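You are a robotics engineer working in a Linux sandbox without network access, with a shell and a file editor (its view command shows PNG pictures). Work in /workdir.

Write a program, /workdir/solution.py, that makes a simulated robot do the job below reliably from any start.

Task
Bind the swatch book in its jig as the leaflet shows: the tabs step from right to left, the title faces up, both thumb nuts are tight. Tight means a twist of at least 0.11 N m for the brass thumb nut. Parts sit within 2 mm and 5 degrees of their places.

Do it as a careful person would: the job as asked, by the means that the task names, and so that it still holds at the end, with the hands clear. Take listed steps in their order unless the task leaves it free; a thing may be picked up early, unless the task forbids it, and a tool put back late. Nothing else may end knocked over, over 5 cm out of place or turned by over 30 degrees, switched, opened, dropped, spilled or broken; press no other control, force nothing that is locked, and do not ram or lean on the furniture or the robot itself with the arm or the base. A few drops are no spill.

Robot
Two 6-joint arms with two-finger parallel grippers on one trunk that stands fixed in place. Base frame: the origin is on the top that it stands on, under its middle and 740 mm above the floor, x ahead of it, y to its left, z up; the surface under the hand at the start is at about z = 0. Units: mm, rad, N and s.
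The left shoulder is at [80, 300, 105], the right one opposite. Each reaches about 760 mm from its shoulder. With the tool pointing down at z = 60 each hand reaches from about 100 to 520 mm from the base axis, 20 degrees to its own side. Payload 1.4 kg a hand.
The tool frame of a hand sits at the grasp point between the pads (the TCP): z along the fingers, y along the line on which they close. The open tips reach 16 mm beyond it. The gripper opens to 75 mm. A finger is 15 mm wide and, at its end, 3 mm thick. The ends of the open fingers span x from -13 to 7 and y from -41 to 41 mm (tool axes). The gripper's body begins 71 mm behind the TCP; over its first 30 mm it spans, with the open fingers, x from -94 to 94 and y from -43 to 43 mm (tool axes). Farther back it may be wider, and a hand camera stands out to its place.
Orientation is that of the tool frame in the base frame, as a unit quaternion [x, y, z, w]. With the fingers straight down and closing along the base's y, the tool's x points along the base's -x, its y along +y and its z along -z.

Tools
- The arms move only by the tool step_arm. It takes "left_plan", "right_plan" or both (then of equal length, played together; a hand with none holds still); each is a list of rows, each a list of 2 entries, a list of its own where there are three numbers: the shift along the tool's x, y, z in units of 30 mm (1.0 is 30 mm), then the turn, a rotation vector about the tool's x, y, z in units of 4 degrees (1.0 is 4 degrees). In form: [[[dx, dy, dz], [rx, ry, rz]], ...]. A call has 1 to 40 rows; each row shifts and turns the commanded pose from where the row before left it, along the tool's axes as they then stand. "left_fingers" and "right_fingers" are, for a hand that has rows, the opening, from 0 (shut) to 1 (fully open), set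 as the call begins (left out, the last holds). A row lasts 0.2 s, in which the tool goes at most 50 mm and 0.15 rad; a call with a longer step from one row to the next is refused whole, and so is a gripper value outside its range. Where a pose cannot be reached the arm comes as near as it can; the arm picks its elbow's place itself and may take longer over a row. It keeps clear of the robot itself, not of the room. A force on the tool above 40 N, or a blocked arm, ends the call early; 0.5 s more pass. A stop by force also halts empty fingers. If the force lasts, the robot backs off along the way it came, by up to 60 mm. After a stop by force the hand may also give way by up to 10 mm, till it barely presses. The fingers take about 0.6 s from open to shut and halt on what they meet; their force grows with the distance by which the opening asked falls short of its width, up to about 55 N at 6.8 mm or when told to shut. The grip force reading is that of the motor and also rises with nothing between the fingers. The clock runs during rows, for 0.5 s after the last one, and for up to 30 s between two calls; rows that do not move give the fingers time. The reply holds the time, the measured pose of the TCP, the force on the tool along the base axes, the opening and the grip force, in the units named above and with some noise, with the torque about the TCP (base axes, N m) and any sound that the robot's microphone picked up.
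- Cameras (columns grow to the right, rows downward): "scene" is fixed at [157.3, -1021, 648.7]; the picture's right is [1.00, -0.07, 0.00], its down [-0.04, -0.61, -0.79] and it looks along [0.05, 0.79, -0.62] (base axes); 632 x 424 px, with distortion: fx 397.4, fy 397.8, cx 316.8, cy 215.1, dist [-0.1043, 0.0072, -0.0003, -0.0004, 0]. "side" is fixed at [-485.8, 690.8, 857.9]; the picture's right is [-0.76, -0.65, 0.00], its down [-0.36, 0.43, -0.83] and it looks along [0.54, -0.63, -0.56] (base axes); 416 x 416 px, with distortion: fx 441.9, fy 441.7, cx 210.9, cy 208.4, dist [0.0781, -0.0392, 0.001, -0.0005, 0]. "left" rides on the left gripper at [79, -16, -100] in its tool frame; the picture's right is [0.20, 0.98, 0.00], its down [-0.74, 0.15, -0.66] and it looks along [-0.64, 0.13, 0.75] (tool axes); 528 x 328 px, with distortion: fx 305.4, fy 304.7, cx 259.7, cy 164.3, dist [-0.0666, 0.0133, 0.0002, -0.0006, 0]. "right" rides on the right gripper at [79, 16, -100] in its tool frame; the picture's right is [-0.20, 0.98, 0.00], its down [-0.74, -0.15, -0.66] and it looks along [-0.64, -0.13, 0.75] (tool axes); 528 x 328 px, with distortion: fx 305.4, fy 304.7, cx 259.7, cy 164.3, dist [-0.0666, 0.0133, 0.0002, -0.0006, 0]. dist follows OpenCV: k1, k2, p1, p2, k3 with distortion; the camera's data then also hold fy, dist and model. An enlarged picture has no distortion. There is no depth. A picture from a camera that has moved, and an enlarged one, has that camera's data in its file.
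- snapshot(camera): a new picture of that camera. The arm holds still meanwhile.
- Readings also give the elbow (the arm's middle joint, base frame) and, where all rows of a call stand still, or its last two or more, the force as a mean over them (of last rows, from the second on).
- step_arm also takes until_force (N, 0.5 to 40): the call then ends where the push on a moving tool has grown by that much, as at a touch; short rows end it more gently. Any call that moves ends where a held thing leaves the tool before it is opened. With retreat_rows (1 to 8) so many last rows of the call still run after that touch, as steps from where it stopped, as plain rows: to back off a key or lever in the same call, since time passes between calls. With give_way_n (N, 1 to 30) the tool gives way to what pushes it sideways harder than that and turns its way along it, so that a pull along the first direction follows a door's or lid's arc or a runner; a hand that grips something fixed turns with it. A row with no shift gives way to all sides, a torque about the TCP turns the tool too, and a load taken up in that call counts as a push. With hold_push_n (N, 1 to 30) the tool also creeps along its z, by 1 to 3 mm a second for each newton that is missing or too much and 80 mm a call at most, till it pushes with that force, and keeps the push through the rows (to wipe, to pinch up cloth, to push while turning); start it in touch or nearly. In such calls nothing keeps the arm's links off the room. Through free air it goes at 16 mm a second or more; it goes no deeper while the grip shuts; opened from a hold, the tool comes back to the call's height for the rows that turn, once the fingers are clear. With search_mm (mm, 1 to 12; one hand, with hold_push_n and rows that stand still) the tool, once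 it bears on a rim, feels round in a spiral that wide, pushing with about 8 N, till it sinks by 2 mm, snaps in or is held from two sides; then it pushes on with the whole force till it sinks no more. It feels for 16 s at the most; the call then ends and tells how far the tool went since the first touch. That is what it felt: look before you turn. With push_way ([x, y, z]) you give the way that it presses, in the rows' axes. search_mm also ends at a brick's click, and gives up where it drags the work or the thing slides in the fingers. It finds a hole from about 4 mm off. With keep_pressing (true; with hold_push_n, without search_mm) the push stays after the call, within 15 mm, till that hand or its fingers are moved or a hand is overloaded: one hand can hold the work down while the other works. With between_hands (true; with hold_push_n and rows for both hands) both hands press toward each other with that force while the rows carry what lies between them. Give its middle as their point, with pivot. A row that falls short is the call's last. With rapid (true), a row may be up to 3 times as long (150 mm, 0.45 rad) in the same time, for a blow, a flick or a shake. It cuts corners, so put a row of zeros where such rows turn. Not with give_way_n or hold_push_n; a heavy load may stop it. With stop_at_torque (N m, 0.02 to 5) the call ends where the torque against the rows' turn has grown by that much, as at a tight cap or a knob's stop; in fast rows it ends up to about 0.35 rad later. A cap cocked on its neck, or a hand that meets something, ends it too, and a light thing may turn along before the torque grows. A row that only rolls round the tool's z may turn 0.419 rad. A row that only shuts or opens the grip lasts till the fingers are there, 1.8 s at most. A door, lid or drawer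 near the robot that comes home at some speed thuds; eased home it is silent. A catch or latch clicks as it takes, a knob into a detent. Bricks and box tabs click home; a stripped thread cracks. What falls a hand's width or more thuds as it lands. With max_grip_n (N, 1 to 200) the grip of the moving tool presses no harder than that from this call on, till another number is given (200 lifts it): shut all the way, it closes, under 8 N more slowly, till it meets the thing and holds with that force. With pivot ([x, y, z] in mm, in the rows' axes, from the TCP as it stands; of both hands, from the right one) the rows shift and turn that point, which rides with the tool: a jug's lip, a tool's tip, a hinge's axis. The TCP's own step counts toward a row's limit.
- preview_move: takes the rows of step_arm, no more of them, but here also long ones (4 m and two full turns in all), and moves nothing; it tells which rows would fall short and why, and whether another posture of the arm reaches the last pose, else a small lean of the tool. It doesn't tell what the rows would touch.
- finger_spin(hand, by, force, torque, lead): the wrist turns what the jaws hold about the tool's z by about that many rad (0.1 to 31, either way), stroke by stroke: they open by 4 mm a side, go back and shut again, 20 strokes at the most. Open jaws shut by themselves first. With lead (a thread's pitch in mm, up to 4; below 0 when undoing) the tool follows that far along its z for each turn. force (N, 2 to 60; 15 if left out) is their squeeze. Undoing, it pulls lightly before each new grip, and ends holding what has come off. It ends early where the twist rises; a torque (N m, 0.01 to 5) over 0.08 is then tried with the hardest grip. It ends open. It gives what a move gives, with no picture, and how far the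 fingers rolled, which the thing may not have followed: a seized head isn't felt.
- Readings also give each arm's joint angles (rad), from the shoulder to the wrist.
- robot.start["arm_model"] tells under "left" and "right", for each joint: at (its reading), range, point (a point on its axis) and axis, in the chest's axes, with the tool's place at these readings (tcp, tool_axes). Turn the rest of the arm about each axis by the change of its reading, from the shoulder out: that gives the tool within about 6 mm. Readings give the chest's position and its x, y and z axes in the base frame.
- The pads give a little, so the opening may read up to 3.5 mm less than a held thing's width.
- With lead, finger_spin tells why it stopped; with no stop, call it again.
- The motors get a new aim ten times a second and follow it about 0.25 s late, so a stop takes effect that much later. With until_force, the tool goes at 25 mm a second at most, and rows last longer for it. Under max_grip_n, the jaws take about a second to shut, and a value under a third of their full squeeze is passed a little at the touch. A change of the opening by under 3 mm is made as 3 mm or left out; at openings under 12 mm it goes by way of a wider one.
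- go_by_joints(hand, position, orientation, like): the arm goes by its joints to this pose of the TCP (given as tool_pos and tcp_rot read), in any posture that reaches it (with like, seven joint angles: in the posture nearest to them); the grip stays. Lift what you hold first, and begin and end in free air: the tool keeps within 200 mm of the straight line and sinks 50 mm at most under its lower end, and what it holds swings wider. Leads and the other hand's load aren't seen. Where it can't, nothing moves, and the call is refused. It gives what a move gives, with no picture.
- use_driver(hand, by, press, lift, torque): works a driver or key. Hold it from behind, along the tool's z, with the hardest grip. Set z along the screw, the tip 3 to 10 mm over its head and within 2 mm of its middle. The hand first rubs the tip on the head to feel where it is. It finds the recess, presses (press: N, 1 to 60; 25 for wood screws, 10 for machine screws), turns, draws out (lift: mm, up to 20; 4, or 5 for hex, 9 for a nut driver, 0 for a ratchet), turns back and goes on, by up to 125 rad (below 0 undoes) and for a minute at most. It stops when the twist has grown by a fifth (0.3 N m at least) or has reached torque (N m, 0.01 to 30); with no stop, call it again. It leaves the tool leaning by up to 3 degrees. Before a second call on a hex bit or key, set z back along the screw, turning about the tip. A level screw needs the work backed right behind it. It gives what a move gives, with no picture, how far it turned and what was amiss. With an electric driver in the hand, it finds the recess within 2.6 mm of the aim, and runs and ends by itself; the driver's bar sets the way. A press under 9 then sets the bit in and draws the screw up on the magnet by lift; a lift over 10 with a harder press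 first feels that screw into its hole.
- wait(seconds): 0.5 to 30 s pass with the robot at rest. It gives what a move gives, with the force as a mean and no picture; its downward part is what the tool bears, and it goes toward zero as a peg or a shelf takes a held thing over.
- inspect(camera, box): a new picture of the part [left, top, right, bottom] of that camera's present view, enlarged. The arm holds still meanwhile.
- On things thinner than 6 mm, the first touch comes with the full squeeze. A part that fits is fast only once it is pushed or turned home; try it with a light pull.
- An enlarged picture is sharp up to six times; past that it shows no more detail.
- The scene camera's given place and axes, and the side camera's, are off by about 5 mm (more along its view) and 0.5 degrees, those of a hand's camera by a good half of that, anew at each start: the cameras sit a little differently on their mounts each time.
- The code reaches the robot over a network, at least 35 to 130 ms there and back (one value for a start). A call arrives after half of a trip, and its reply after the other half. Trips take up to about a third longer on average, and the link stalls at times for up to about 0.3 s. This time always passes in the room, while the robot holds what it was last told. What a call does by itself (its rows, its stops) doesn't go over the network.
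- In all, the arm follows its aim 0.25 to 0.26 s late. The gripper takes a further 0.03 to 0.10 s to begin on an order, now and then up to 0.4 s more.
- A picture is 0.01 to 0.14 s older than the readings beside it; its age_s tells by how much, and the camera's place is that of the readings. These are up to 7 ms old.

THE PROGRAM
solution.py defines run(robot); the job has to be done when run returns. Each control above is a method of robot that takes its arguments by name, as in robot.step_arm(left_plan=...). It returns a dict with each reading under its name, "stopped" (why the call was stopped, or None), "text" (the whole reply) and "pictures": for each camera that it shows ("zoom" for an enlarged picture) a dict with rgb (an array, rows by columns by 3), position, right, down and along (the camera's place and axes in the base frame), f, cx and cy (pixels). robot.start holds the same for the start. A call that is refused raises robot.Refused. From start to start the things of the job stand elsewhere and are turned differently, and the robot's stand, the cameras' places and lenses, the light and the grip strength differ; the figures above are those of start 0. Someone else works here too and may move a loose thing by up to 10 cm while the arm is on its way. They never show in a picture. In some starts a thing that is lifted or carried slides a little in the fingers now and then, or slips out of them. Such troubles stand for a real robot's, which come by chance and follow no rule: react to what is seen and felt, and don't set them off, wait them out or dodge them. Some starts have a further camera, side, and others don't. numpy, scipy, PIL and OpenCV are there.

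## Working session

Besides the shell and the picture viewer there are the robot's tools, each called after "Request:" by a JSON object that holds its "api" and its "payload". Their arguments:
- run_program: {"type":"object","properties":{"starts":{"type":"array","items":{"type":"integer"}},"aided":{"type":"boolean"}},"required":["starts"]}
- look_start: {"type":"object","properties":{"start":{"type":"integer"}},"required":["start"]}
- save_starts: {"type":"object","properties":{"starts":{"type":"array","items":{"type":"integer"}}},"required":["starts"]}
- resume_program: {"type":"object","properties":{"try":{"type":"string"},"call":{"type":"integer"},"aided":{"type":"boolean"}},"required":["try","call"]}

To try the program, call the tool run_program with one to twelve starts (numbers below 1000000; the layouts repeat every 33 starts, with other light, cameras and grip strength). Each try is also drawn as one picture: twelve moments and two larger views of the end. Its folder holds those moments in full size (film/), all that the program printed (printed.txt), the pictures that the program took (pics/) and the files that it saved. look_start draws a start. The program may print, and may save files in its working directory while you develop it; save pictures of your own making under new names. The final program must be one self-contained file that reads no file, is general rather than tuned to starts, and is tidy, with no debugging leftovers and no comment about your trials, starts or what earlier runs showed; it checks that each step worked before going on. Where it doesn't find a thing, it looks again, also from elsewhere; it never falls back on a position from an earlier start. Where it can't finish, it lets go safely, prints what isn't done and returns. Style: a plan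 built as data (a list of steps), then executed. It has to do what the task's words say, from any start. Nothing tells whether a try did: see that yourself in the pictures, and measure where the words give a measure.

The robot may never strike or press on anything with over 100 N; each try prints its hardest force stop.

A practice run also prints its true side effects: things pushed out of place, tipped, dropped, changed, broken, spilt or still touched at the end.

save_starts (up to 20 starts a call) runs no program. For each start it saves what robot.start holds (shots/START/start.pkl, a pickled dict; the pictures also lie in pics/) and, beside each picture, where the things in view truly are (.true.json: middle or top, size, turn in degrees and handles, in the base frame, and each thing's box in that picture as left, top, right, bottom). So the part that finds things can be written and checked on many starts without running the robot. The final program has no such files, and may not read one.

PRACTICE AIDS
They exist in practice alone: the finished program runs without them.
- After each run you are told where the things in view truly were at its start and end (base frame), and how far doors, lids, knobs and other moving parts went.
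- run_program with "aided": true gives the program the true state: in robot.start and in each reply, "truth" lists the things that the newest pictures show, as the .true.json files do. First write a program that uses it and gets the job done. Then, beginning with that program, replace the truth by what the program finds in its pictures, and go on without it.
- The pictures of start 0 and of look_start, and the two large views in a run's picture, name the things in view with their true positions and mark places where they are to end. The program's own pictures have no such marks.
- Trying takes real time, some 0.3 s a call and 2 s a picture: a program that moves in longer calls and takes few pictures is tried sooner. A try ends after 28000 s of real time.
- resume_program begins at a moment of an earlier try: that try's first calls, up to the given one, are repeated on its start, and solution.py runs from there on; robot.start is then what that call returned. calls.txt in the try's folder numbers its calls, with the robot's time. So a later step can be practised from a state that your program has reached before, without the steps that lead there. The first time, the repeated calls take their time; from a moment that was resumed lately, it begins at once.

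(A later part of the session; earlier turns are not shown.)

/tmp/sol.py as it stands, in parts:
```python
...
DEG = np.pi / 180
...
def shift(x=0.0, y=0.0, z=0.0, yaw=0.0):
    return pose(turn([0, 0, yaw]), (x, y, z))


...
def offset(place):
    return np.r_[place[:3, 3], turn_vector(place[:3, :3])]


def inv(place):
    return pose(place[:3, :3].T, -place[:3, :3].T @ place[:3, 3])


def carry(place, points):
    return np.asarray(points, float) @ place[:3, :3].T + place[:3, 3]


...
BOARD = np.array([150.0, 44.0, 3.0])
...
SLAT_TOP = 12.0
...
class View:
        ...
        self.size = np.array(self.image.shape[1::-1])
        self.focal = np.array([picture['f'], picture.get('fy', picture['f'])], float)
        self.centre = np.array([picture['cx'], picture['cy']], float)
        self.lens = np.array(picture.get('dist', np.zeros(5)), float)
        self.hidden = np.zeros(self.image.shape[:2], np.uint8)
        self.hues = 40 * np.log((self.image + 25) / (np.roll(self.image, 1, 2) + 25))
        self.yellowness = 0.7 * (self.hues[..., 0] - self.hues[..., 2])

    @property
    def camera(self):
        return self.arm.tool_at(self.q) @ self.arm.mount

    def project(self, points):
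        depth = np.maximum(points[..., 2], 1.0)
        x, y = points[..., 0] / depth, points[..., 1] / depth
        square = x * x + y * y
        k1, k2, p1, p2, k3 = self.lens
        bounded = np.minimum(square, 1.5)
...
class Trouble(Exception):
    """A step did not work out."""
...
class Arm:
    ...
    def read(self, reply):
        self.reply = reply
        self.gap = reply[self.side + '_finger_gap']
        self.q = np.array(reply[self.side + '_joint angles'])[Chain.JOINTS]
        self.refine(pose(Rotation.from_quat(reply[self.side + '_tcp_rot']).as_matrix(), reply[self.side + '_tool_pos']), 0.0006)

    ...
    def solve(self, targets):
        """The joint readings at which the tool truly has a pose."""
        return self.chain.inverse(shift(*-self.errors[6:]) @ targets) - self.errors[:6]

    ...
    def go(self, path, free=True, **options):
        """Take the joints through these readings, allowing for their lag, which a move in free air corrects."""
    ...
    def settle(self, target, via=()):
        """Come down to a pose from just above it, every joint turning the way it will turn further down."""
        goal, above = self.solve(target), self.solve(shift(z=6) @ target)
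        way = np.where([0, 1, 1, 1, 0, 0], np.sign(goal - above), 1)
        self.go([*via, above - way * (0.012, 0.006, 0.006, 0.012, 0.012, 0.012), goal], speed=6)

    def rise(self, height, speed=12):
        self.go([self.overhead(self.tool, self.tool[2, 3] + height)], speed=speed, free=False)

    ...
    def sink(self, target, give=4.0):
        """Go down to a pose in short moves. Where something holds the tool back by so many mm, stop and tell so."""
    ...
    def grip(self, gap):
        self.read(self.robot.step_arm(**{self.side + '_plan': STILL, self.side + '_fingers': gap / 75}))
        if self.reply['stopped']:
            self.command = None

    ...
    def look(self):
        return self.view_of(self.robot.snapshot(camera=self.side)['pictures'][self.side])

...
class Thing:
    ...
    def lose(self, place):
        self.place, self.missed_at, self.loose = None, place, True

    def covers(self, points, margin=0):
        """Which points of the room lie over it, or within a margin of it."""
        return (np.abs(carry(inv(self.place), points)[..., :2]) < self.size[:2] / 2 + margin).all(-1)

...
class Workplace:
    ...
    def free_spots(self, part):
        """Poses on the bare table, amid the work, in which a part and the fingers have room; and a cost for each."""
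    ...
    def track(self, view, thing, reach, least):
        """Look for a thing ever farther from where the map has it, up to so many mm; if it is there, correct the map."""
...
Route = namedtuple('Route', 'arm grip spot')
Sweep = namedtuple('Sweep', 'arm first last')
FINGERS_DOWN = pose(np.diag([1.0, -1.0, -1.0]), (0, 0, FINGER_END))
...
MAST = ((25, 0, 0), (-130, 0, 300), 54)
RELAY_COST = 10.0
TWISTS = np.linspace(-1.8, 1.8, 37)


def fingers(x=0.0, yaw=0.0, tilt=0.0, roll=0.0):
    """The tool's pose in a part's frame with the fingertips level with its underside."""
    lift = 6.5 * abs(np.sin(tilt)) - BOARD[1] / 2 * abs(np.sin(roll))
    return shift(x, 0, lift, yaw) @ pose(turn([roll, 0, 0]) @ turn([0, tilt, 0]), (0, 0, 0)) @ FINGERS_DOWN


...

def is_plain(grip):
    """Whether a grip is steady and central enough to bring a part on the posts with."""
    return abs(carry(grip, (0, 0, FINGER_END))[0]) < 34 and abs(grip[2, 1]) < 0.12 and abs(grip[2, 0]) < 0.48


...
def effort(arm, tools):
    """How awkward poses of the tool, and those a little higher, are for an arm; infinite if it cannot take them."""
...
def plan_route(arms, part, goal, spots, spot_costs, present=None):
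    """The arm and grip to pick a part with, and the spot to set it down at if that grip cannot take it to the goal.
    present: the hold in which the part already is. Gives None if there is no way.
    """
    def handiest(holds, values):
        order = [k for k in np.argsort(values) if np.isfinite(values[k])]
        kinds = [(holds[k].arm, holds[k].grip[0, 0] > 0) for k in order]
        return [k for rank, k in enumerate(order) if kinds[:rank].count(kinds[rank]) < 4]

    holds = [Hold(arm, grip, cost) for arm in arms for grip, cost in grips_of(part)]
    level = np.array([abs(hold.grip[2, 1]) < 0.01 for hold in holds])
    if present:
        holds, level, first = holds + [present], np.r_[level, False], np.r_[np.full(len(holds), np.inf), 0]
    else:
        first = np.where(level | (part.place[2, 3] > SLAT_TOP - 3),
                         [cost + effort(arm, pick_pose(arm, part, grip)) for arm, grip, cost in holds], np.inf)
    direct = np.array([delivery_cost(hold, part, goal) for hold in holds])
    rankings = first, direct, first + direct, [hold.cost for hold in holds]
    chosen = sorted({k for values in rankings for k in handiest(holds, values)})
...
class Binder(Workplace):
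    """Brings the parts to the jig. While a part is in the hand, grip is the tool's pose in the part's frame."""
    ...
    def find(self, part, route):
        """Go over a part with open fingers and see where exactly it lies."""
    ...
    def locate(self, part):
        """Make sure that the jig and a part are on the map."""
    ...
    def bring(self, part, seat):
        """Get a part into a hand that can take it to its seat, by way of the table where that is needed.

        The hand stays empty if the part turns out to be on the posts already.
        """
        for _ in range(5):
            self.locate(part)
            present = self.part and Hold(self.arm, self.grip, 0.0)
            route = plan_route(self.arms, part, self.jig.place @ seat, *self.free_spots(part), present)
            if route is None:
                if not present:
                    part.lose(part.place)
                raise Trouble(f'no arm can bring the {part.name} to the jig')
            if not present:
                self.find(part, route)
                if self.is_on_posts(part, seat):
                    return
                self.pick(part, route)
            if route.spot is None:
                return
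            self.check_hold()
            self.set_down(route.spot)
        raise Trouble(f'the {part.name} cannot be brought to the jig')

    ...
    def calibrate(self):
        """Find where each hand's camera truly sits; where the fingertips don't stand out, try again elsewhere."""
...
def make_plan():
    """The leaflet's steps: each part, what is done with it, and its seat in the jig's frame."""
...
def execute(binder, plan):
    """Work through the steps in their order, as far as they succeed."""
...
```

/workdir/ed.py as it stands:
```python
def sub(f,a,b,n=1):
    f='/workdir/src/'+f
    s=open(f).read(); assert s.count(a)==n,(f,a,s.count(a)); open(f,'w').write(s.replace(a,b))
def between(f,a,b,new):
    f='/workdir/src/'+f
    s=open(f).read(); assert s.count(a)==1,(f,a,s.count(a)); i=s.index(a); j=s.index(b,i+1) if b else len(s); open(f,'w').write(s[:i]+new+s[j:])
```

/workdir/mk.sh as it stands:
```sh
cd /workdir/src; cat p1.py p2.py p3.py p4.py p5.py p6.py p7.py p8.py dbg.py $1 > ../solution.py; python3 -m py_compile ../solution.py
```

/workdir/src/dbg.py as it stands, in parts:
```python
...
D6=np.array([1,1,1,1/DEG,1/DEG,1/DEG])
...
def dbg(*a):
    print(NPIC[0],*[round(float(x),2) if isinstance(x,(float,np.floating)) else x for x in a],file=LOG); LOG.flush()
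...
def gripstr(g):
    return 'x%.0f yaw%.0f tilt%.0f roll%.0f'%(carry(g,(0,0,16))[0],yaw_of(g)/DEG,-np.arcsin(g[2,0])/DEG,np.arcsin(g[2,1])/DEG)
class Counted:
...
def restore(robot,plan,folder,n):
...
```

View /workdir/v/m.png

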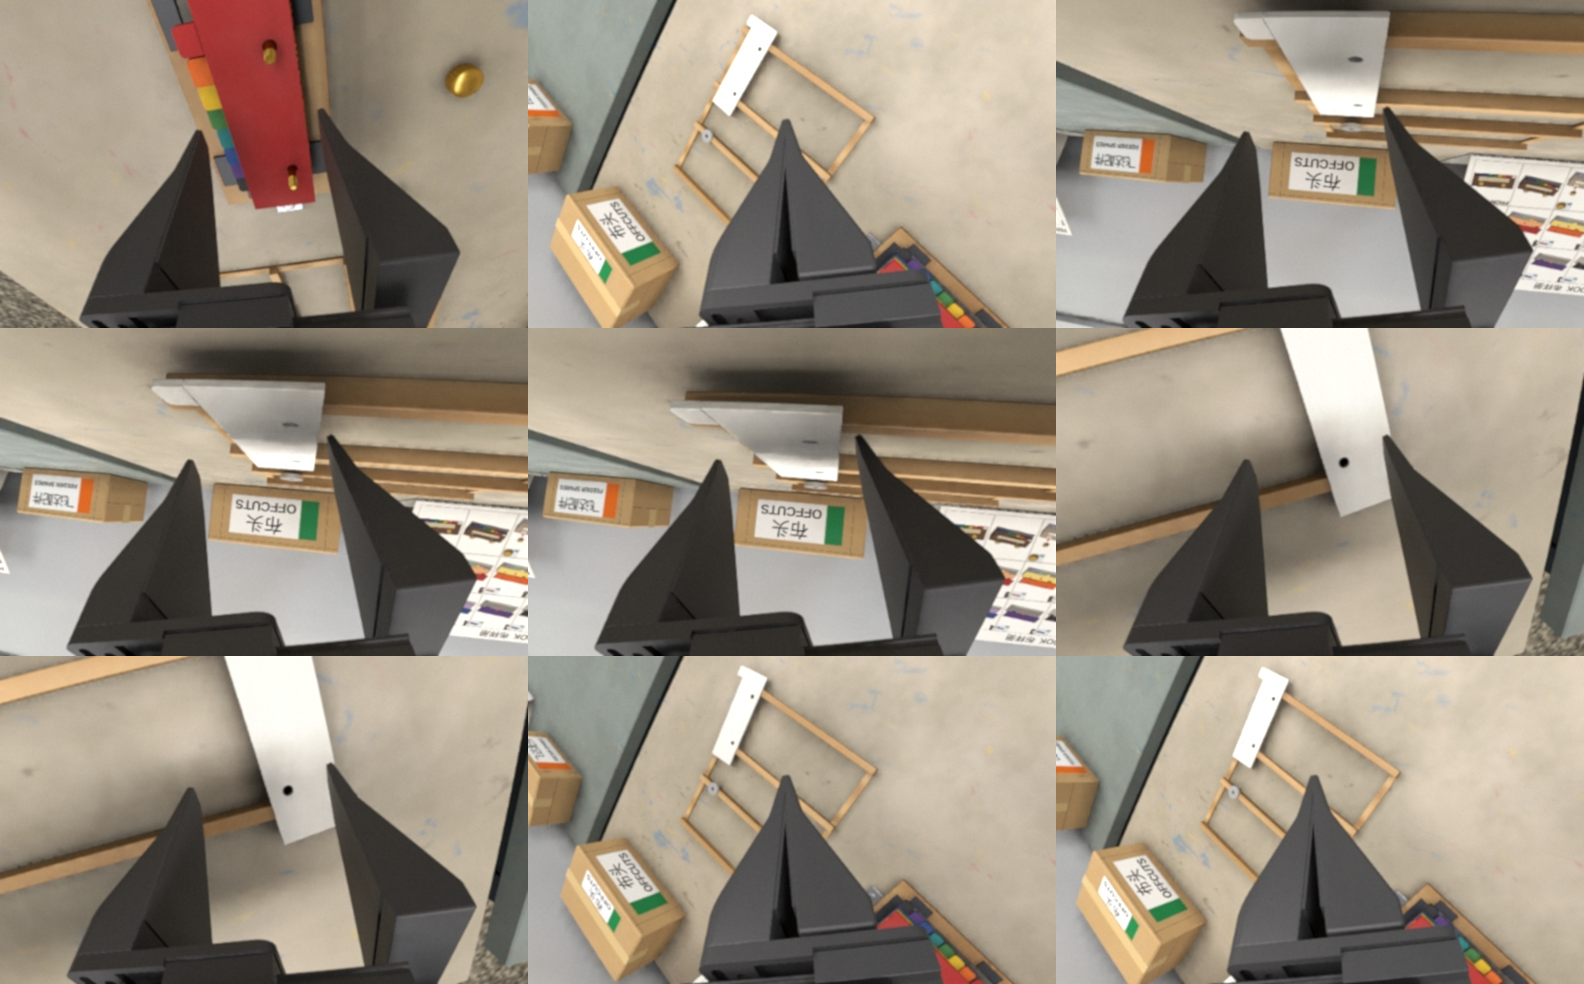

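```bash
cd /workdir && ls runs/049_start152/pics | grep png | sort -n | head -8; python3 - <<'E'
import cv2,glob,numpy as np,os
fs=sorted(glob.glob('runs/049_start152/pics/*.png'),key=lambda f:int(os.path.basename(f).split('_')[0]))
fs=[f for f in fs if 'zoom' in f][:4]
a=cv2.imread('runs/051_start218/pics/516_right.png')[0:164,150:414]; b=cv2.imread('runs/051_start218/pics/520_right.png')[20:184,120:384]
ims=[cv2.imread(f) for f in fs]+[cv2.resize(x,(528,328),interpolation=cv2.INTER_CUBIC) for x in (a,b)]
cv2.imwrite('v/m.png',np.vstack([np.hstack(ims[:3]),np.hstack(ims[3:])]))
E
```

```text
617_zoom.png
620_zoom.png
622_zoom.png
624_zoom.png
632_zoom.png
643_zoom.png
645_zoom.png
647_zoom.png
```

View /workdir/v/m.png

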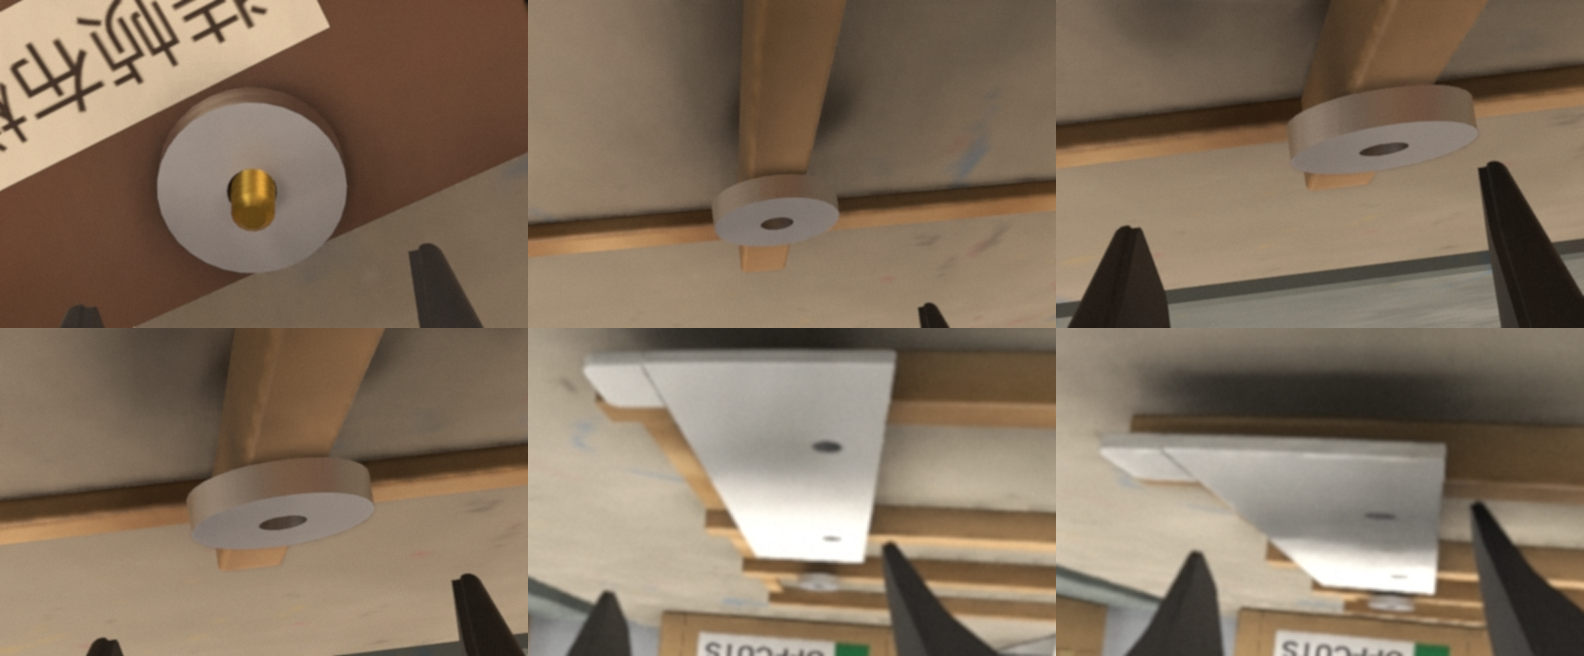

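```bash
cd /workdir && cat > fix17.py <<'E'
from ed import *
sub('p6.py',"Sweep = namedtuple(","Rake = namedtuple('Rake', 'arm path')\nSweep = namedtuple(")
s=open('/workdir/src/p6.py').read().rstrip('\n')
s+='''


def plan_rake(arms, board, rests, parts):
    """The arm that is to reach over a board far out on its rest and draw it nearer, and the tool's path in the board's frame.

    Gives None if the board is near enough, is too far off, or has no room to come.
    """
    arm = min(arms, key=lambda arm: np.linalg.norm(board.place[:2, 3] - arm.chain.foot))
    foot = carry(inv(board.place), (*arm.chain.foot, 0))
    across = shift(yaw=np.sign(foot[1]) * np.pi / 2)
    others = [(inv(board.place @ across) @ part.place)[:2, 3] for part in parts if part.place is not None and part is not board]
    room = min((x - 80 for x, y in others if x > 0 and abs(y) < 120), default=np.inf)
    lengths = [length for length in (30, 60, 90)
               if length < room and any(rest.covers(carry(board.place @ across, (length, 0, 0)), -30) for rest in rests)]
    if not lengths or np.linalg.norm(foot) < EASY_REACH or board.place[2, 3] < SLAT_TOP - 3:
        return None
    paths = np.array([[across @ fingers(x - BOARD[1] / 2, 0, tilt * DEG) for x in range(-16, lengths[-1], 10)]
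                      for tilt in (16, 24, 33, 43)])
    costs = effort(arm, board.place @ paths).max(1) + 0.5 * np.arange(len(paths))
    return Rake(arm, paths[costs.argmin()]) if np.isfinite(costs.min()) else None


'''
open('/workdir/src/p6.py','w').write(s)
sub('p6.py',"RELAY_COST = 10.0\n","RELAY_COST = 10.0\nEASY_REACH = 500\n")
sub('p6.py','''def is_plain(grip):''','''def is_level(grip):
    """Whether both fingertips are equally high in a grip."""
    return abs(grip[2, 1]) < 0.01


def is_plain(grip):''')
sub('p6.py',"[abs(hold.grip[2, 1]) < 0.01 for hold in holds]","[is_level(hold.grip) for hold in holds]")
sub('p7.py','''    @property
    def held(self):''','''    def draw_near(self, board):
        """Hook the far edge of a board and slide it nearer on its slats, where that can be done; tell if it was."""
        rake = plan_rake(self.arms, board, self.rests, self.parts)
        if rake is None:
            return False
        arm, path = rake
        dbg('rake', board.name, offset(board.place) * D6, gripstr(path[0]), len(path))  # DEBUG
        self.find(board, Route(arm, path[:7][-1], None))
        arm.grip(30)
        for height in (16, 10):
            arm.settle(shift(z=height) @ board.place @ path[0])
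            if not self.track(arm.look(), board, 16, 0.7):
                raise Trouble(f'the {board.name} is not clear to see')
        tools = shift(z=-3) @ board.place @ path
        arm.sink(tools[0], give=3)
        arm.go(arm.solve(tools[1:]), free=False, speed=6)
        dbg('  raked', (arm.tool - tools[-1])[:3, 3], arm.reply[arm.side + '_ft_force']); arm.look()  # DEBUG
        arm.rise(30)
        board.lose(board.place @ path[-1] @ inv(path[1]))
        return True

    @property
    def held(self):''')
sub('p7.py','''            if route is None:
                if not present:''','''            is_awkward = route is None or not is_level(route.grip)
            if is_awkward and not present and not part.round and self.draw_near(part):
                continue
            if route is None:
                if not present:''')
sub('p7.py','''        for _ in range(5):
            self.locate(part)''','''        for _ in range(6):
            self.locate(part)''')
E
python3 fix17.py && cat > src/e30.py <<'E'
def run(robot):
    robot = Counted(robot); pickle.dump(robot.start, open('start.pkl', 'wb'))
    plan = make_plan(); W = Binder(robot, [step.part for step in plan]); W.calibrate()
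    execute(W, plan[:12])
E
sh mk.sh e30.py && cat > rk.py <<'E'
import pickle,numpy as np,sys,os,shutil
shutil.copy('/workdir/solution.py','/tmp/sol.py')
sys.path[:0]=['/tmp','/workdir']; os.chdir('/tmp')
from sol import *
class R: Refused=Exception
for n,k in ((104,4),(338,6),(433,8)):
    r=R(); r.start=None; plan=make_plan(); W=restore(r,plan,'048_start152',n); p=W.parts[k]
    for it in range(3):
        rt=plan_route(W.arms,p,W.jig.place@plan[k].seat,*W.free_spots(p)); rk=plan_rake(W.arms,p,W.rests,W.parts)
        print(p.name,p.place[:2,3],rt and gripstr(rt.grip),rt and rt.spot is None,rk and (gripstr(rk.path[0]),len(rk.path),carry(p.place@rk.path[0],(0,0,16)),carry(p.place@rk.path[-1],(0,0,16)),rk.arm.solve(p.place@rk.path[[0,-1]])))
        if not rk: break
        p.place=p.place@rk.path[-1]@inv(rk.path[1])
E
python3 rk.py
```

```text
green board [ 493.52 -413.49] x-25 yaw180 tilt-0 roll0 True None
orange board [ 677.02 -326.97] x-67 yaw-174 tilt23 roll-13 False None
white board [ 624.68 -523.18] x-25 yaw-168 tilt42 roll-13 False ('x-0 yaw90 tilt43 roll0', 11, array([ 653.25, -548.23,   16.36]), array([ 578.06, -482.3 ,   16.4 ]), array([[-0.36,  1.05,  0.78,  0.65,  1.82,  0.22],
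       [-0.28,  0.62,  1.54,  0.34,  1.87,  0.29]]))
white board [ 557.01 -463.84] x13 yaw0 tilt-16 roll0 True ('x-0 yaw90 tilt33 roll0', 11, array([ 585.58, -488.89,   15.5 ]), array([ 510.4 , -422.96,   15.54]), array([[-0.32,  0.79,  1.18,  0.7 ,  1.79,  0.3 ],
       [-0.22,  0.44,  1.73,  0.51,  1.84,  0.39]]))
white board [ 489.34 -404.5 ] x-13 yaw180 tilt-0 roll0 True None
```

Request:
{"api": "run_program", "payload": {"starts": [218,251,284,317]}}

```text
start 218: the program ran to its end; ended at 1045 s after 572 calls; force stops 0; side effects: none; picture: runs/052_start218/film.png
truly, at the start (base frame, mm): black swatch board middle [527.0, -463.0, 14.0], turned -129.0 degrees; purple swatch board middle [165.0, 20.0, 14.0], turned -139.0 degrees; blue swatch board middle [591.0, -278.0, 14.0], turned 50.0 degrees; teal swatch board middle [308.0, 129.0, 14.0], turned 42.0 degrees; green swatch board middle [463.0, -406.0, 14.0], turned -131.0 degrees; yellow swatch board middle [108.0, 84.0, 14.0], turned -137.0 degrees; orange swatch board middle [655.0, -335.0, 14.0], turned 47.0 degrees; red swatch board middle [229.0, -54.0, 14.0], turned 39.0 degrees; white swatch board middle [601.0, -527.0, 14.0], turned 48.0 degrees; brown front cover middle [248.0, 198.0, 14.0], turned 39.0 degrees; silver washer middle [323.0, 36.0, 14.0], turned -49.0 degrees; silver washer middle [683.0, -426.0, 14.0], turned -41.0 degrees; brass thumb nut middle [443.0, -98.0, 6.0], turned -34.0 degrees; brass thumb nut middle [495.0, -199.0, 6.0], turned -99.0 degrees; binding post carton middle [339.0, 453.0, 30.0], turned -48.0 degrees; slatted rest middle [236.0, 74.0, 6.0], turned -49.0 degrees
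truly, at the end (base frame, mm): black swatch board middle [343.0, -181.0, 12.0], turned -44.0 degrees; purple swatch board middle [344.0, -181.0, 15.0], turned -45.0 degrees; blue swatch board middle [343.0, -180.0, 18.0], turned -45.0 degrees; teal swatch board middle [344.0, -181.0, 21.0], turned -45.0 degrees; green swatch board middle [344.0, -181.0, 24.0], turned -45.0 degrees; yellow swatch board middle [343.0, -181.0, 27.0], turned -45.0 degrees; orange swatch board middle [343.0, -182.0, 30.0], turned -45.0 degrees; red swatch board middle [342.0, -181.0, 33.0], turned -45.0 degrees; white swatch board middle [343.0, -182.0, 36.0], turned -45.0 degrees; brown front cover middle [347.0, -176.0, 39.0], turned -45.0 degrees; silver washer middle [383.0, -198.0, 42.0], turned -148.0 degrees; silver washer middle [326.0, -142.0, 42.0], turned 18.0 degrees; brass thumb nut middle [443.0, -98.0, 6.0], turned -34.0 degrees; brass thumb nut middle [495.0, -199.0, 6.0], turned -99.0 degrees; binding post carton middle [339.0, 453.0, 30.0], turned -48.0 degrees; spare type carton middle [88.0, 697.0, 25.0], turned -49.0 degrees
first washer, attempt 1: the first washer is not where it was
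The book is bound.

start 251: the program ran to its end; ended at 2033 s after 1153 calls; force stops 0; side effects: none; picture: runs/052_start251/film.png
truly, at the start (base frame, mm): black swatch board middle [527.0, -463.0, 14.0], turned -129.0 degrees; purple swatch board middle [165.0, 20.0, 14.0], turned -139.0 degrees; blue swatch board middle [591.0, -278.0, 14.0], turned 50.0 degrees; teal swatch board middle [308.0, 129.0, 14.0], turned 42.0 degrees; green swatch board middle [463.0, -406.0, 14.0], turned -131.0 degrees; yellow swatch board middle [108.0, 84.0, 14.0], turned -137.0 degrees; orange swatch board middle [655.0, -335.0, 14.0], turned 47.0 degrees; red swatch board middle [229.0, -54.0, 14.0], turned 39.0 degrees; white swatch board middle [601.0, -527.0, 14.0], turned 48.0 degrees; brown front cover middle [248.0, 198.0, 14.0], turned 39.0 degrees; silver washer middle [323.0, 36.0, 14.0], turned -49.0 degrees; silver washer middle [683.0, -426.0, 14.0], turned -41.0 degrees; brass thumb nut middle [443.0, -98.0, 6.0], turned -34.0 degrees; brass thumb nut middle [495.0, -199.0, 6.0], turned -99.0 degrees; binding post carton middle [339.0, 453.0, 30.0], turned -48.0 degrees; slatted rest middle [236.0, 74.0, 6.0], turned -49.0 degrees
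truly, at the end (base frame, mm): black swatch board middle [344.0, -181.0, 12.0], turned -45.0 degrees; purple swatch board middle [343.0, -182.0, 15.0], turned -45.0 degrees; blue swatch board middle [343.0, -180.0, 18.0], turned -45.0 degrees; teal swatch board middle [343.0, -181.0, 21.0], turned -45.0 degrees; green swatch board middle [343.0, -181.0, 24.0], turned -45.0 degrees; yellow swatch board middle [342.0, -182.0, 27.0], turned -45.0 degrees; orange swatch board middle [343.0, -182.0, 30.0], turned -45.0 degrees; red swatch board middle [342.0, -181.0, 33.0], turned -45.0 degrees; white swatch board middle [342.0, -181.0, 36.0], turned -45.0 degrees; brown front cover middle [347.0, -178.0, 39.0], turned -46.0 degrees; silver washer middle [326.0, -142.0, 42.0], turned -136.0 degrees; silver washer middle [705.0, -429.0, 8.0], turned 14.0 degrees; brass thumb nut middle [443.0, -98.0, 6.0], turned -34.0 degrees; brass thumb nut middle [495.0, -199.0, 6.0], turned -99.0 degrees; binding post carton middle [339.0, 453.0, 30.0], turned -48.0 degrees; spare type carton middle [88.0, 697.0, 25.0], turned -49.0 degrees
second washer, attempt 1: the fingers missed the second washer
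second washer, attempt 2: the second washer is not where it was
second washer, attempt 3: the second washer is not to be seen
second washer, attempt 4: the second washer is not to be seen
second washer, attempt 5: the second washer is not to be seen
second washer, attempt 6: the second washer is not to be seen
second washer, attempt 7: the second washer is not to be seen
second washer, attempt 8: the second washer is not to be seen
second washer, attempt 9: the second washer is not to be seen
second washer, attempt 10: the second washer is not to be seen
Not done: second washer

start 284: the program ran to its end; ended at 1040 s after 568 calls; force stops 0; side effects: none; picture: runs/052_start284/film.png
truly, at the start (base frame, mm): black swatch board middle [527.0, -463.0, 14.0], turned -129.0 degrees; purple swatch board middle [165.0, 20.0, 14.0], turned -139.0 degrees; blue swatch board middle [591.0, -278.0, 14.0], turned 50.0 degrees; teal swatch board middle [308.0, 129.0, 14.0], turned 42.0 degrees; green swatch board middle [463.0, -406.0, 14.0], turned -131.0 degrees; yellow swatch board middle [108.0, 84.0, 14.0], turned -137.0 degrees; orange swatch board middle [655.0, -335.0, 14.0], turned 47.0 degrees; red swatch board middle [229.0, -54.0, 14.0], turned 39.0 degrees; white swatch board middle [601.0, -527.0, 14.0], turned 48.0 degrees; brown front cover middle [248.0, 198.0, 14.0], turned 39.0 degrees; silver washer middle [323.0, 36.0, 14.0], turned -49.0 degrees; silver washer middle [683.0, -426.0, 14.0], turned -41.0 degrees; brass thumb nut middle [443.0, -98.0, 6.0], turned -34.0 degrees; brass thumb nut middle [495.0, -199.0, 6.0], turned -99.0 degrees; binding post carton middle [339.0, 453.0, 30.0], turned -48.0 degrees; slatted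 rest middle [236.0, 74.0, 6.0], turned -49.0 degrees
truly, at the end (base frame, mm): black swatch board middle [343.0, -182.0, 12.0], turned -45.0 degrees; purple swatch board middle [343.0, -180.0, 15.0], turned -45.0 degrees; blue swatch board middle [343.0, -181.0, 18.0], turned -45.0 degrees; teal swatch board middle [343.0, -181.0, 21.0], turned -45.0 degrees; green swatch board middle [342.0, -182.0, 24.0], turned -45.0 degrees; yellow swatch board middle [342.0, -182.0, 27.0], turned -45.0 degrees; orange swatch board middle [343.0, -182.0, 30.0], turned -45.0 degrees; red swatch board middle [343.0, -181.0, 33.0], turned -45.0 degrees; white swatch board middle [342.0, -181.0, 36.0], turned -45.0 degrees; brown front cover middle [347.0, -177.0, 39.0], turned -46.0 degrees; silver washer middle [326.0, -142.0, 42.0], turned -136.0 degrees; silver washer middle [382.0, -199.0, 42.0], turned 4.0 degrees; brass thumb nut middle [443.0, -98.0, 6.0], turned -34.0 degrees; brass thumb nut middle [495.0, -199.0, 6.0], turned -99.0 degrees; binding post carton middle [339.0, 453.0, 30.0], turned -48.0 degrees; spare type carton middle [88.0, 697.0, 25.0], turned -49.0 degrees
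The book is bound.

start 317: the program ran to its end; ended at 1250 s after 683 calls; force stops 0; side effects: none; picture: runs/052_start317/film.png
truly, at the start (base frame, mm): black swatch board middle [527.0, -463.0, 14.0], turned -129.0 degrees; purple swatch board middle [165.0, 20.0, 14.0], turned -139.0 degrees; blue swatch board middle [591.0, -278.0, 14.0], turned 50.0 degrees; teal swatch board middle [308.0, 129.0, 14.0], turned 42.0 degrees; green swatch board middle [463.0, -406.0, 14.0], turned -131.0 degrees; yellow swatch board middle [108.0, 84.0, 14.0], turned -137.0 degrees; orange swatch board middle [655.0, -335.0, 14.0], turned 47.0 degrees; red swatch board middle [229.0, -54.0, 14.0], turned 39.0 degrees; white swatch board middle [601.0, -527.0, 14.0], turned 48.0 degrees; brown front cover middle [248.0, 198.0, 14.0], turned 39.0 degrees; silver washer middle [323.0, 36.0, 14.0], turned -49.0 degrees; silver washer middle [683.0, -426.0, 14.0], turned -41.0 degrees; brass thumb nut middle [443.0, -98.0, 6.0], turned -34.0 degrees; brass thumb nut middle [495.0, -199.0, 6.0], turned -99.0 degrees; binding post carton middle [339.0, 453.0, 30.0], turned -48.0 degrees; slatted rest middle [236.0, 74.0, 6.0], turned -49.0 degrees
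truly, at the end (base frame, mm): black swatch board middle [342.0, -182.0, 12.0], turned -45.0 degrees; purple swatch board middle [342.0, -182.0, 15.0], turned -46.0 degrees; blue swatch board middle [342.0, -182.0, 18.0], turned -46.0 degrees; teal swatch board middle [342.0, -181.0, 21.0], turned -45.0 degrees; green swatch board middle [342.0, -181.0, 24.0], turned -45.0 degrees; yellow swatch board middle [341.0, -181.0, 27.0], turned -45.0 degrees; orange swatch board middle [342.0, -182.0, 30.0], turned -45.0 degrees; red swatch board middle [342.0, -181.0, 33.0], turned -45.0 degrees; white swatch board middle [342.0, -182.0, 36.0], turned -46.0 degrees; brown front cover middle [346.0, -177.0, 39.0], turned -46.0 degrees; silver washer middle [323.0, 36.0, 14.0], turned -49.0 degrees; silver washer middle [710.0, -415.0, 2.0], turned -144.0 degrees; brass thumb nut middle [443.0, -98.0, 6.0], turned -34.0 degrees; brass thumb nut middle [495.0, -199.0, 6.0], turned -99.0 degrees; binding post carton middle [339.0, 453.0, 30.0], turned -48.0 degrees; spare type carton middle [88.0, 697.0, 25.0], turned -49.0 degrees
first washer, attempt 1: the right arm was stopped: stopped in row 2 (right hand): the held thing left the tool; the commanded pose is now the measured one
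first washer, attempt 2: the right arm cannot reach that far
first washer, attempt 3: no arm can bring the first washer to the jig
first washer, attempt 4: the right arm cannot reach that far
first washer, attempt 5: no arm can bring the first washer to the jig
first washer, attempt 6: the fingers do not get down beside the first washer
first washer, attempt 7: no arm can bring the first washer to the jig
first washer, attempt 8: the fingers do not get down beside the first washer
first washer, attempt 9: no arm can bring the first washer to the jig
first washer, attempt 10: the fingers missed the first washer
Not done: first washer, second washer
```

```bash
cd /workdir; ls; wc -l src/*.py; grep -n "rake" runs/052_*/log.txt | head -20; grep -n "CK" runs/052_start251/log.txt | tail -8; grep -n "CK" runs/052_start317/log.txt | tail -8
```

```text
__pycache__
a4.py
a5.py
b1.py
base.py
ckv.py
cov.py
cov2.py
e1.py
e2.py
e3.py
e4.py
e5.py
e_.py
ed.py
exp.txt
f1.py
f2.py
far.py
fin.py
final_a.py
final_b.py
fix1.py
fix10.py
fix11.py
fix12.py
fix13.py
fix14.py
fix15.py
fix16.py
fix17.py
fix2.py
fix3.py
fix4.py
fix5.py
fix6.py
fix7.py
fix8.py
fix9.py
fs.py
g1.py
g2.py
g3.py
g4.py
g5.py
h1.py
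h2.py
h3.py
h4.py
h5.py
h6.py
h7.py
h8.py
h9.py
hd.py
holds.pkl
hs.py
ht.py
ht2.py
ht3.py
ht4.py
j1.py
j2.py
jigposes0.pkl
jigposes5.pkl
jigposes8.pkl
k1.py
k2.py
k3.py
kk.py
lay.py
lays.py
m.png
mk.sh
mont.py
nc.py
nc2.py
nc3.py
obs_b.pkl
pics
plantest.py
resume.txt
rk.py
runs
s1.py
sg.py
shots
solution.py
src
src_bak1
src_bak10
src_bak2
src_bak3
src_bak4
src_bak5
src_bak6
src_bak7
src_bak8
src_bak9
st.py
start0
sv2.py
sv3.py
sv4.py
svre.py
t1.py
t2.py
t20.py
t21.py
t3.py
thr.py
v
vis.py
wz.py
wz2.py
wz3.py
    43 src/dbg.py
     1 src/e0.py
    29 src/e10.py
    30 src/e11.py
    29 src/e12.py
    27 src/e13.py
    15 src/e14.py
    19 src/e15.py
    14 src/e16.py
    30 src/e17.py
    26 src/e18.py
    20 src/e19.py
     4 src/e20.py
    25 src/e21.py
     6 src/e22.py
     7 src/e23.py
    12 src/e24.py
    24 src/e25.py
    18 src/e26.py
    13 src/e27.py
     5 src/e28.py
    13 src/e29.py
     4 src/e30.py
    52 src/e6.py
    68 src/e7.py
     9 src/e8.py
    14 src/e9.py
   139 src/p1.py
   266 src/p2.py
   227 src/p3.py
   204 src/p4.py
   216 src/p5.py
   175 src/p6.py
   495 src/p7.py
    71 src/p8.py
  2350 total
runs/052_start218/log.txt:366:105 rake white board [ 617.94 -521.74   12.02    0.01   -0.1    48.58] x-0 yaw90 tilt43 roll0 11
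runs/052_start218/log.txt:373:108   raked [ 5.08 -2.64  5.8 ] [7.8, -3.1, 1.4]
runs/052_start251/log.txt:379:99 rake white board [ 619.67 -524.55   12.08    0.05   -0.07   48.43] x-0 yaw90 tilt43 roll0 11
runs/052_start251/log.txt:386:102   raked [ 5.39 -1.66  6.72] [8.4, -2.2, 0.5]
runs/052_start284/log.txt:353:93 rake white board [ 616.75 -523.15   12.05    0.03   -0.09   48.47] x-0 yaw90 tilt43 roll0 11
runs/052_start284/log.txt:362:96   raked [ 1.89 -0.87  4.56] [7.2, -2.7, -1.1]
runs/052_start284/log.txt:363:96 rake white board [ 607.03 -512.41   11.85    0.07    0.     45.83] x-0 yaw90 tilt43 roll0 11
runs/052_start284/log.txt:370:99   raked [ 3.06 -2.06  5.82] [7.9, -2.1, -0.9]
runs/052_start317/log.txt:374:98 rake white board [ 619.83 -514.08   11.97    0.03   -0.02   49.32] x-0 yaw90 tilt43 roll0 11
runs/052_start317/log.txt:381:101   raked [ 4.37 -4.33  5.25] [8.4, -3.1, 0.0]
560:141 CK second washer call 855 t 1529.1
569:141 CK trouble call 931 t 1648.9
570:141 CK second washer call 931 t 1648.9
577:141 CK trouble call 1003 t 1764.5
578:141 CK second washer call 1005 t 1770.0
584:141 CK trouble call 1075 t 1889.5
585:141 CK second washer call 1075 t 1889.5
594:141 CK trouble call 1152 t 2025.9
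518:137 CK first washer call 627 t 1139.5
520:137 CK trouble call 628 t 1139.5
521:137 CK first washer call 630 t 1142.9
534:140 CK trouble call 646 t 1174.5
535:140 CK first washer call 648 t 1180.7
537:140 CK trouble call 649 t 1180.7
538:140 CK first washer call 651 t 1184.1
558:146 CK trouble call 680 t 1238.6
```

```bash
cd /workdir; cp final_b.py solution.py; cat src/p6.py
```

```text
# ---------------------------------------------------------------- choosing arm, grip and way

Hold = namedtuple('Hold', 'arm grip cost')
Route = namedtuple('Route', 'arm grip spot')
Rake = namedtuple('Rake', 'arm path')
Sweep = namedtuple('Sweep', 'arm first last')
FINGERS_DOWN = pose(np.diag([1.0, -1.0, -1.0]), (0, 0, FINGER_END))
HAND_CORNERS = np.array([(x, side * y, z) for x, y, z in ((3, 40, 10), (-8, 60, -55), (-72, 50, -50), (-65, 45, 16))
                         for side in (-1, 1)])
MAST = ((25, 0, 0), (-130, 0, 300), 54)
RELAY_COST = 10.0
EASY_REACH = 500
TWISTS = np.linspace(-1.8, 1.8, 37)


def fingers(x=0.0, yaw=0.0, tilt=0.0, roll=0.0):
    """The tool's pose in a part's frame with the fingertips level with its underside."""
    lift = 6.5 * abs(np.sin(tilt)) - BOARD[1] / 2 * abs(np.sin(roll))
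    return shift(x, 0, lift, yaw) @ pose(turn([roll, 0, 0]) @ turn([0, tilt, 0]), (0, 0, 0)) @ FINGERS_DOWN


def grips_of(part):
    """The ways to hold a part, each with a cost. The steepest tilt just keeps the camera off the slats."""
    tilts = np.array([-16, -8, 0, 8, 16, 24, 33, 43] + [47] * part.round) * DEG
    if part.round:
        sites = [(0, yaw, 0, 2 * abs(yaw)) for yaw in (0, -0.75, 0.75)]
    else:
        sites = [(x, yaw, roll, abs(x * np.cos(yaw) - 14) / 30 + (x / 45) ** 2 + 30 * abs(roll))
                 for x in (-67, -42, -25, -13, 13, 25, 42, 67) if part.tab is None or abs(x - part.tab) > 22
                 for yaw in (0, np.pi) for roll in ((0, -0.23, 0.23) if abs(x) in (25, 67) else (0,))]
    return [(fingers(x, yaw, tilt, roll), cost + 6 * abs(tilt) + 12 * tilt ** 2) for x, yaw, roll, cost in sites for tilt in tilts]


def is_level(grip):
    """Whether both fingertips are equally high in a grip."""
    return abs(grip[2, 1]) < 0.01


def is_plain(grip):
    """Whether a grip is steady and central enough to bring a part on the posts with."""
    return abs(carry(grip, (0, 0, FINGER_END))[0]) < 34 and abs(grip[2, 1]) < 0.12 and abs(grip[2, 0]) < 0.48


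def stance(arm, part, places):
    """A part's poses as an arm is to take them: a round part counts as facing the arm's foot."""
    if not part.round:
        return places
    places = np.array(places)
    x = unit(np.concatenate([arm.chain.foot - places[..., :2, 3], 0 * places[..., :1, 3]], -1))
    places[..., :3, :3] = np.stack([x, np.cross((0, 0, 1), x), x * 0 + (0, 0, 1)], -1)
    return places


def pick_pose(arm, part, grip):
    """The tool's pose that takes a part where it lies. The fingers close on a washer about square to its slat, to miss that."""
    place = stance(arm, part, part.place)
    if part.slat is not None and part.place[2, 3] > SLAT_TOP - 3:
        skew = (part.slat - yaw_of(place @ grip) + np.pi / 2) % np.pi - np.pi / 2
        place = place @ shift(yaw=skew - np.clip(skew, -0.25, 0.25))
    return place @ grip


def clearance(arm, tools):
    """About how far the hand is from the mast, from its arm's own base, from the other arm and from their foot plates."""
    x, y = arm.chain.foot
    bodies = [MAST, ((x, y, 0), (x, y, 112), 73), ((x, -y, 0), (x, -y, 400), 100)]
    bodies += [((x, side - 73, -30), (x, side + 73, -30), 62) for side in (y, -y)]
    corners = np.vstack([HAND_CORNERS, arm.given_mount[:3, 3] * (1.17, 1.3, 0.92)])
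    points = corners @ np.swapaxes(tools[..., :3, :3], -1, -2) + tools[..., None, :3, 3]
    least = np.inf
    for start, end, radius in bodies:
        way = np.subtract(end, start)
        along = np.clip((points - start) @ way / (way @ way), 0, 1)
        least = np.minimum(least, np.linalg.norm(points - start - along[..., None] * way, axis=-1).min(-1) - radius)
    return least


def effort(arm, tools):
    """How awkward poses of the tool, and those a little higher, are for an arm; infinite if it cannot take them."""
    room, clear = np.inf, clearance(arm, tools)
    for rise in (0, 25):
        q = arm.solve(shift(z=rise) @ tools)
        room = np.minimum(room, np.minimum(arm.chain.slack(q), np.nan_to_num(q[..., 2] - STRAIGHT_ELBOW)))
    cost = 0.4 / np.maximum(room, 0.06) + 12 * np.exp(-clear / 16)
    for place in arm.blocked:
        cost = cost + 12 * np.exp(-np.square((tools - place) / (0.5, 0.5, 0.3, 50)).sum((-1, -2)))
    return np.where((room > 0.06) & (clear > 0), cost, np.inf)


def astride(arm, nut, height, twist):
    """The upright pose of the tool with the fingertips that high over a nut's underside, turned the way that tightens it."""
    return stance(arm, nut, nut.place) @ shift(z=height) @ fingers(yaw=-twist)


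def plan_sweep(arms, nut):
    """The arm that is to turn a nut, and the angles at which its strokes begin and end.

    A joint that turned back within a stroke would drag the book out of the jig, so none may.
    """
    sweeps, worths = [], []
    for arm in arms:
        tools = np.array([astride(arm, nut, 0, twist) for twist in TWISTS])
        efforts, path = effort(arm, tools), arm.solve(tools)
        for first, end in zip(*np.triu_indices(len(TWISTS) + 1, 4)):
            if efforts[first:end].max() < 10:
                onward = path[first:end] * np.sign(path[end - 1] - path[first])
                if (np.maximum.accumulate(onward) - onward).max() < 0.003:
                    sweeps.append(Sweep(arm, TWISTS[first], TWISTS[end - 1]))
                    worths.append(end - first - efforts[first:end].mean() + 3 * (not arm.parked) + 2 * (TWISTS[first] < -1))
    if not sweeps:
        raise Trouble(f'there is no room to turn the {nut.name}')
    return sweeps[np.argmax(worths)]


def delivery_cost(hold, part, goal):
    """What it costs to take a part down the posts to its goal."""
    if not is_plain(hold.grip):
        return np.inf
    places = np.array([goal, levelled(goal, POST_TOP), levelled(goal @ shift(y=0 if part.round else -24), POST_TOP)])
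    slant = (130 if part.kind == 'nut' else 25) * hold.grip[2, 0] ** 2
    return hold.cost + slant + effort(hold.arm, stance(hold.arm, part, places) @ hold.grip).max()


def plan_route(arms, part, goal, spots, spot_costs, present=None):
    """The arm and grip to pick a part with, and the spot to set it down at if that grip cannot take it to the goal.

    present: the hold in which the part already is. Gives None if there is no way.
    """
    def handiest(holds, values):
        order = [k for k in np.argsort(values) if np.isfinite(values[k])]
        kinds = [(holds[k].arm, holds[k].grip[0, 0] > 0) for k in order]
        return [k for rank, k in enumerate(order) if kinds[:rank].count(kinds[rank]) < 4]

    holds = [Hold(arm, grip, cost) for arm in arms for grip, cost in grips_of(part)]
    level = np.array([is_level(hold.grip) for hold in holds])
    if present:
        holds, level, first = holds + [present], np.r_[level, False], np.r_[np.full(len(holds), np.inf), 0]
    else:
        first = np.where(level | (part.place[2, 3] > SLAT_TOP - 3),
                         [cost + effort(arm, pick_pose(arm, part, grip)) for arm, grip, cost in holds], np.inf)
    direct = np.array([delivery_cost(hold, part, goal) for hold in holds])
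    rankings = first, direct, first + direct, [hold.cost for hold in holds]
    chosen = sorted({k for values in rankings for k in handiest(holds, values)})
    holds, level, first, direct = [holds[k] for k in chosen], level[chosen], first[chosen], direct[chosen]
    at_spots, remaining = np.array([cost + effort(arm, stance(arm, part, spots) @ grip) for arm, grip, cost in holds]), direct
    for _ in range(2):
        onward = (at_spots + remaining[:, None])[level].min(0)
        by_spots = at_spots - [[hold.cost] for hold in holds] + spot_costs + RELAY_COST + onward
        remaining = np.minimum(direct, by_spots.min(1, initial=np.inf))
    best = (first + remaining).argmin()
    if np.isinf(first[best] + remaining[best]):
        return None
    return Route(*holds[best][:2], None if direct[best] <= remaining[best] else spots[by_spots[best].argmin()])


def plan_rake(arms, board, rests, parts):
    """The arm that is to reach over a board far out on its rest and draw it nearer, and the tool's path in the board's frame.

    Gives None if the board is near enough, is too far off, or has no room to come.
    """
    arm = min(arms, key=lambda arm: np.linalg.norm(board.place[:2, 3] - arm.chain.foot))
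    foot = carry(inv(board.place), (*arm.chain.foot, 0))
    across = shift(yaw=np.sign(foot[1]) * np.pi / 2)
    others = [(inv(board.place @ across) @ part.place)[:2, 3] for part in parts if part.place is not None and part is not board]
    room = min((x - 80 for x, y in others if x > 0 and abs(y) < 120), default=np.inf)
    lengths = [length for length in (30, 60, 90)
               if length < room and any(rest.covers(carry(board.place @ across, (length, 0, 0)), -30) for rest in rests)]
    if not lengths or np.linalg.norm(foot) < EASY_REACH or board.place[2, 3] < SLAT_TOP - 3:
        return None
    paths = np.array([[across @ fingers(x - BOARD[1] / 2, 0, tilt * DEG) for x in range(-16, lengths[-1], 10)]
                      for tilt in (16, 24, 33, 43)])
    costs = effort(arm, board.place @ paths).max(1) + 0.5 * np.arange(len(paths))
    return Rake(arm, paths[costs.argmin()]) if np.isfinite(costs.min()) else None
```

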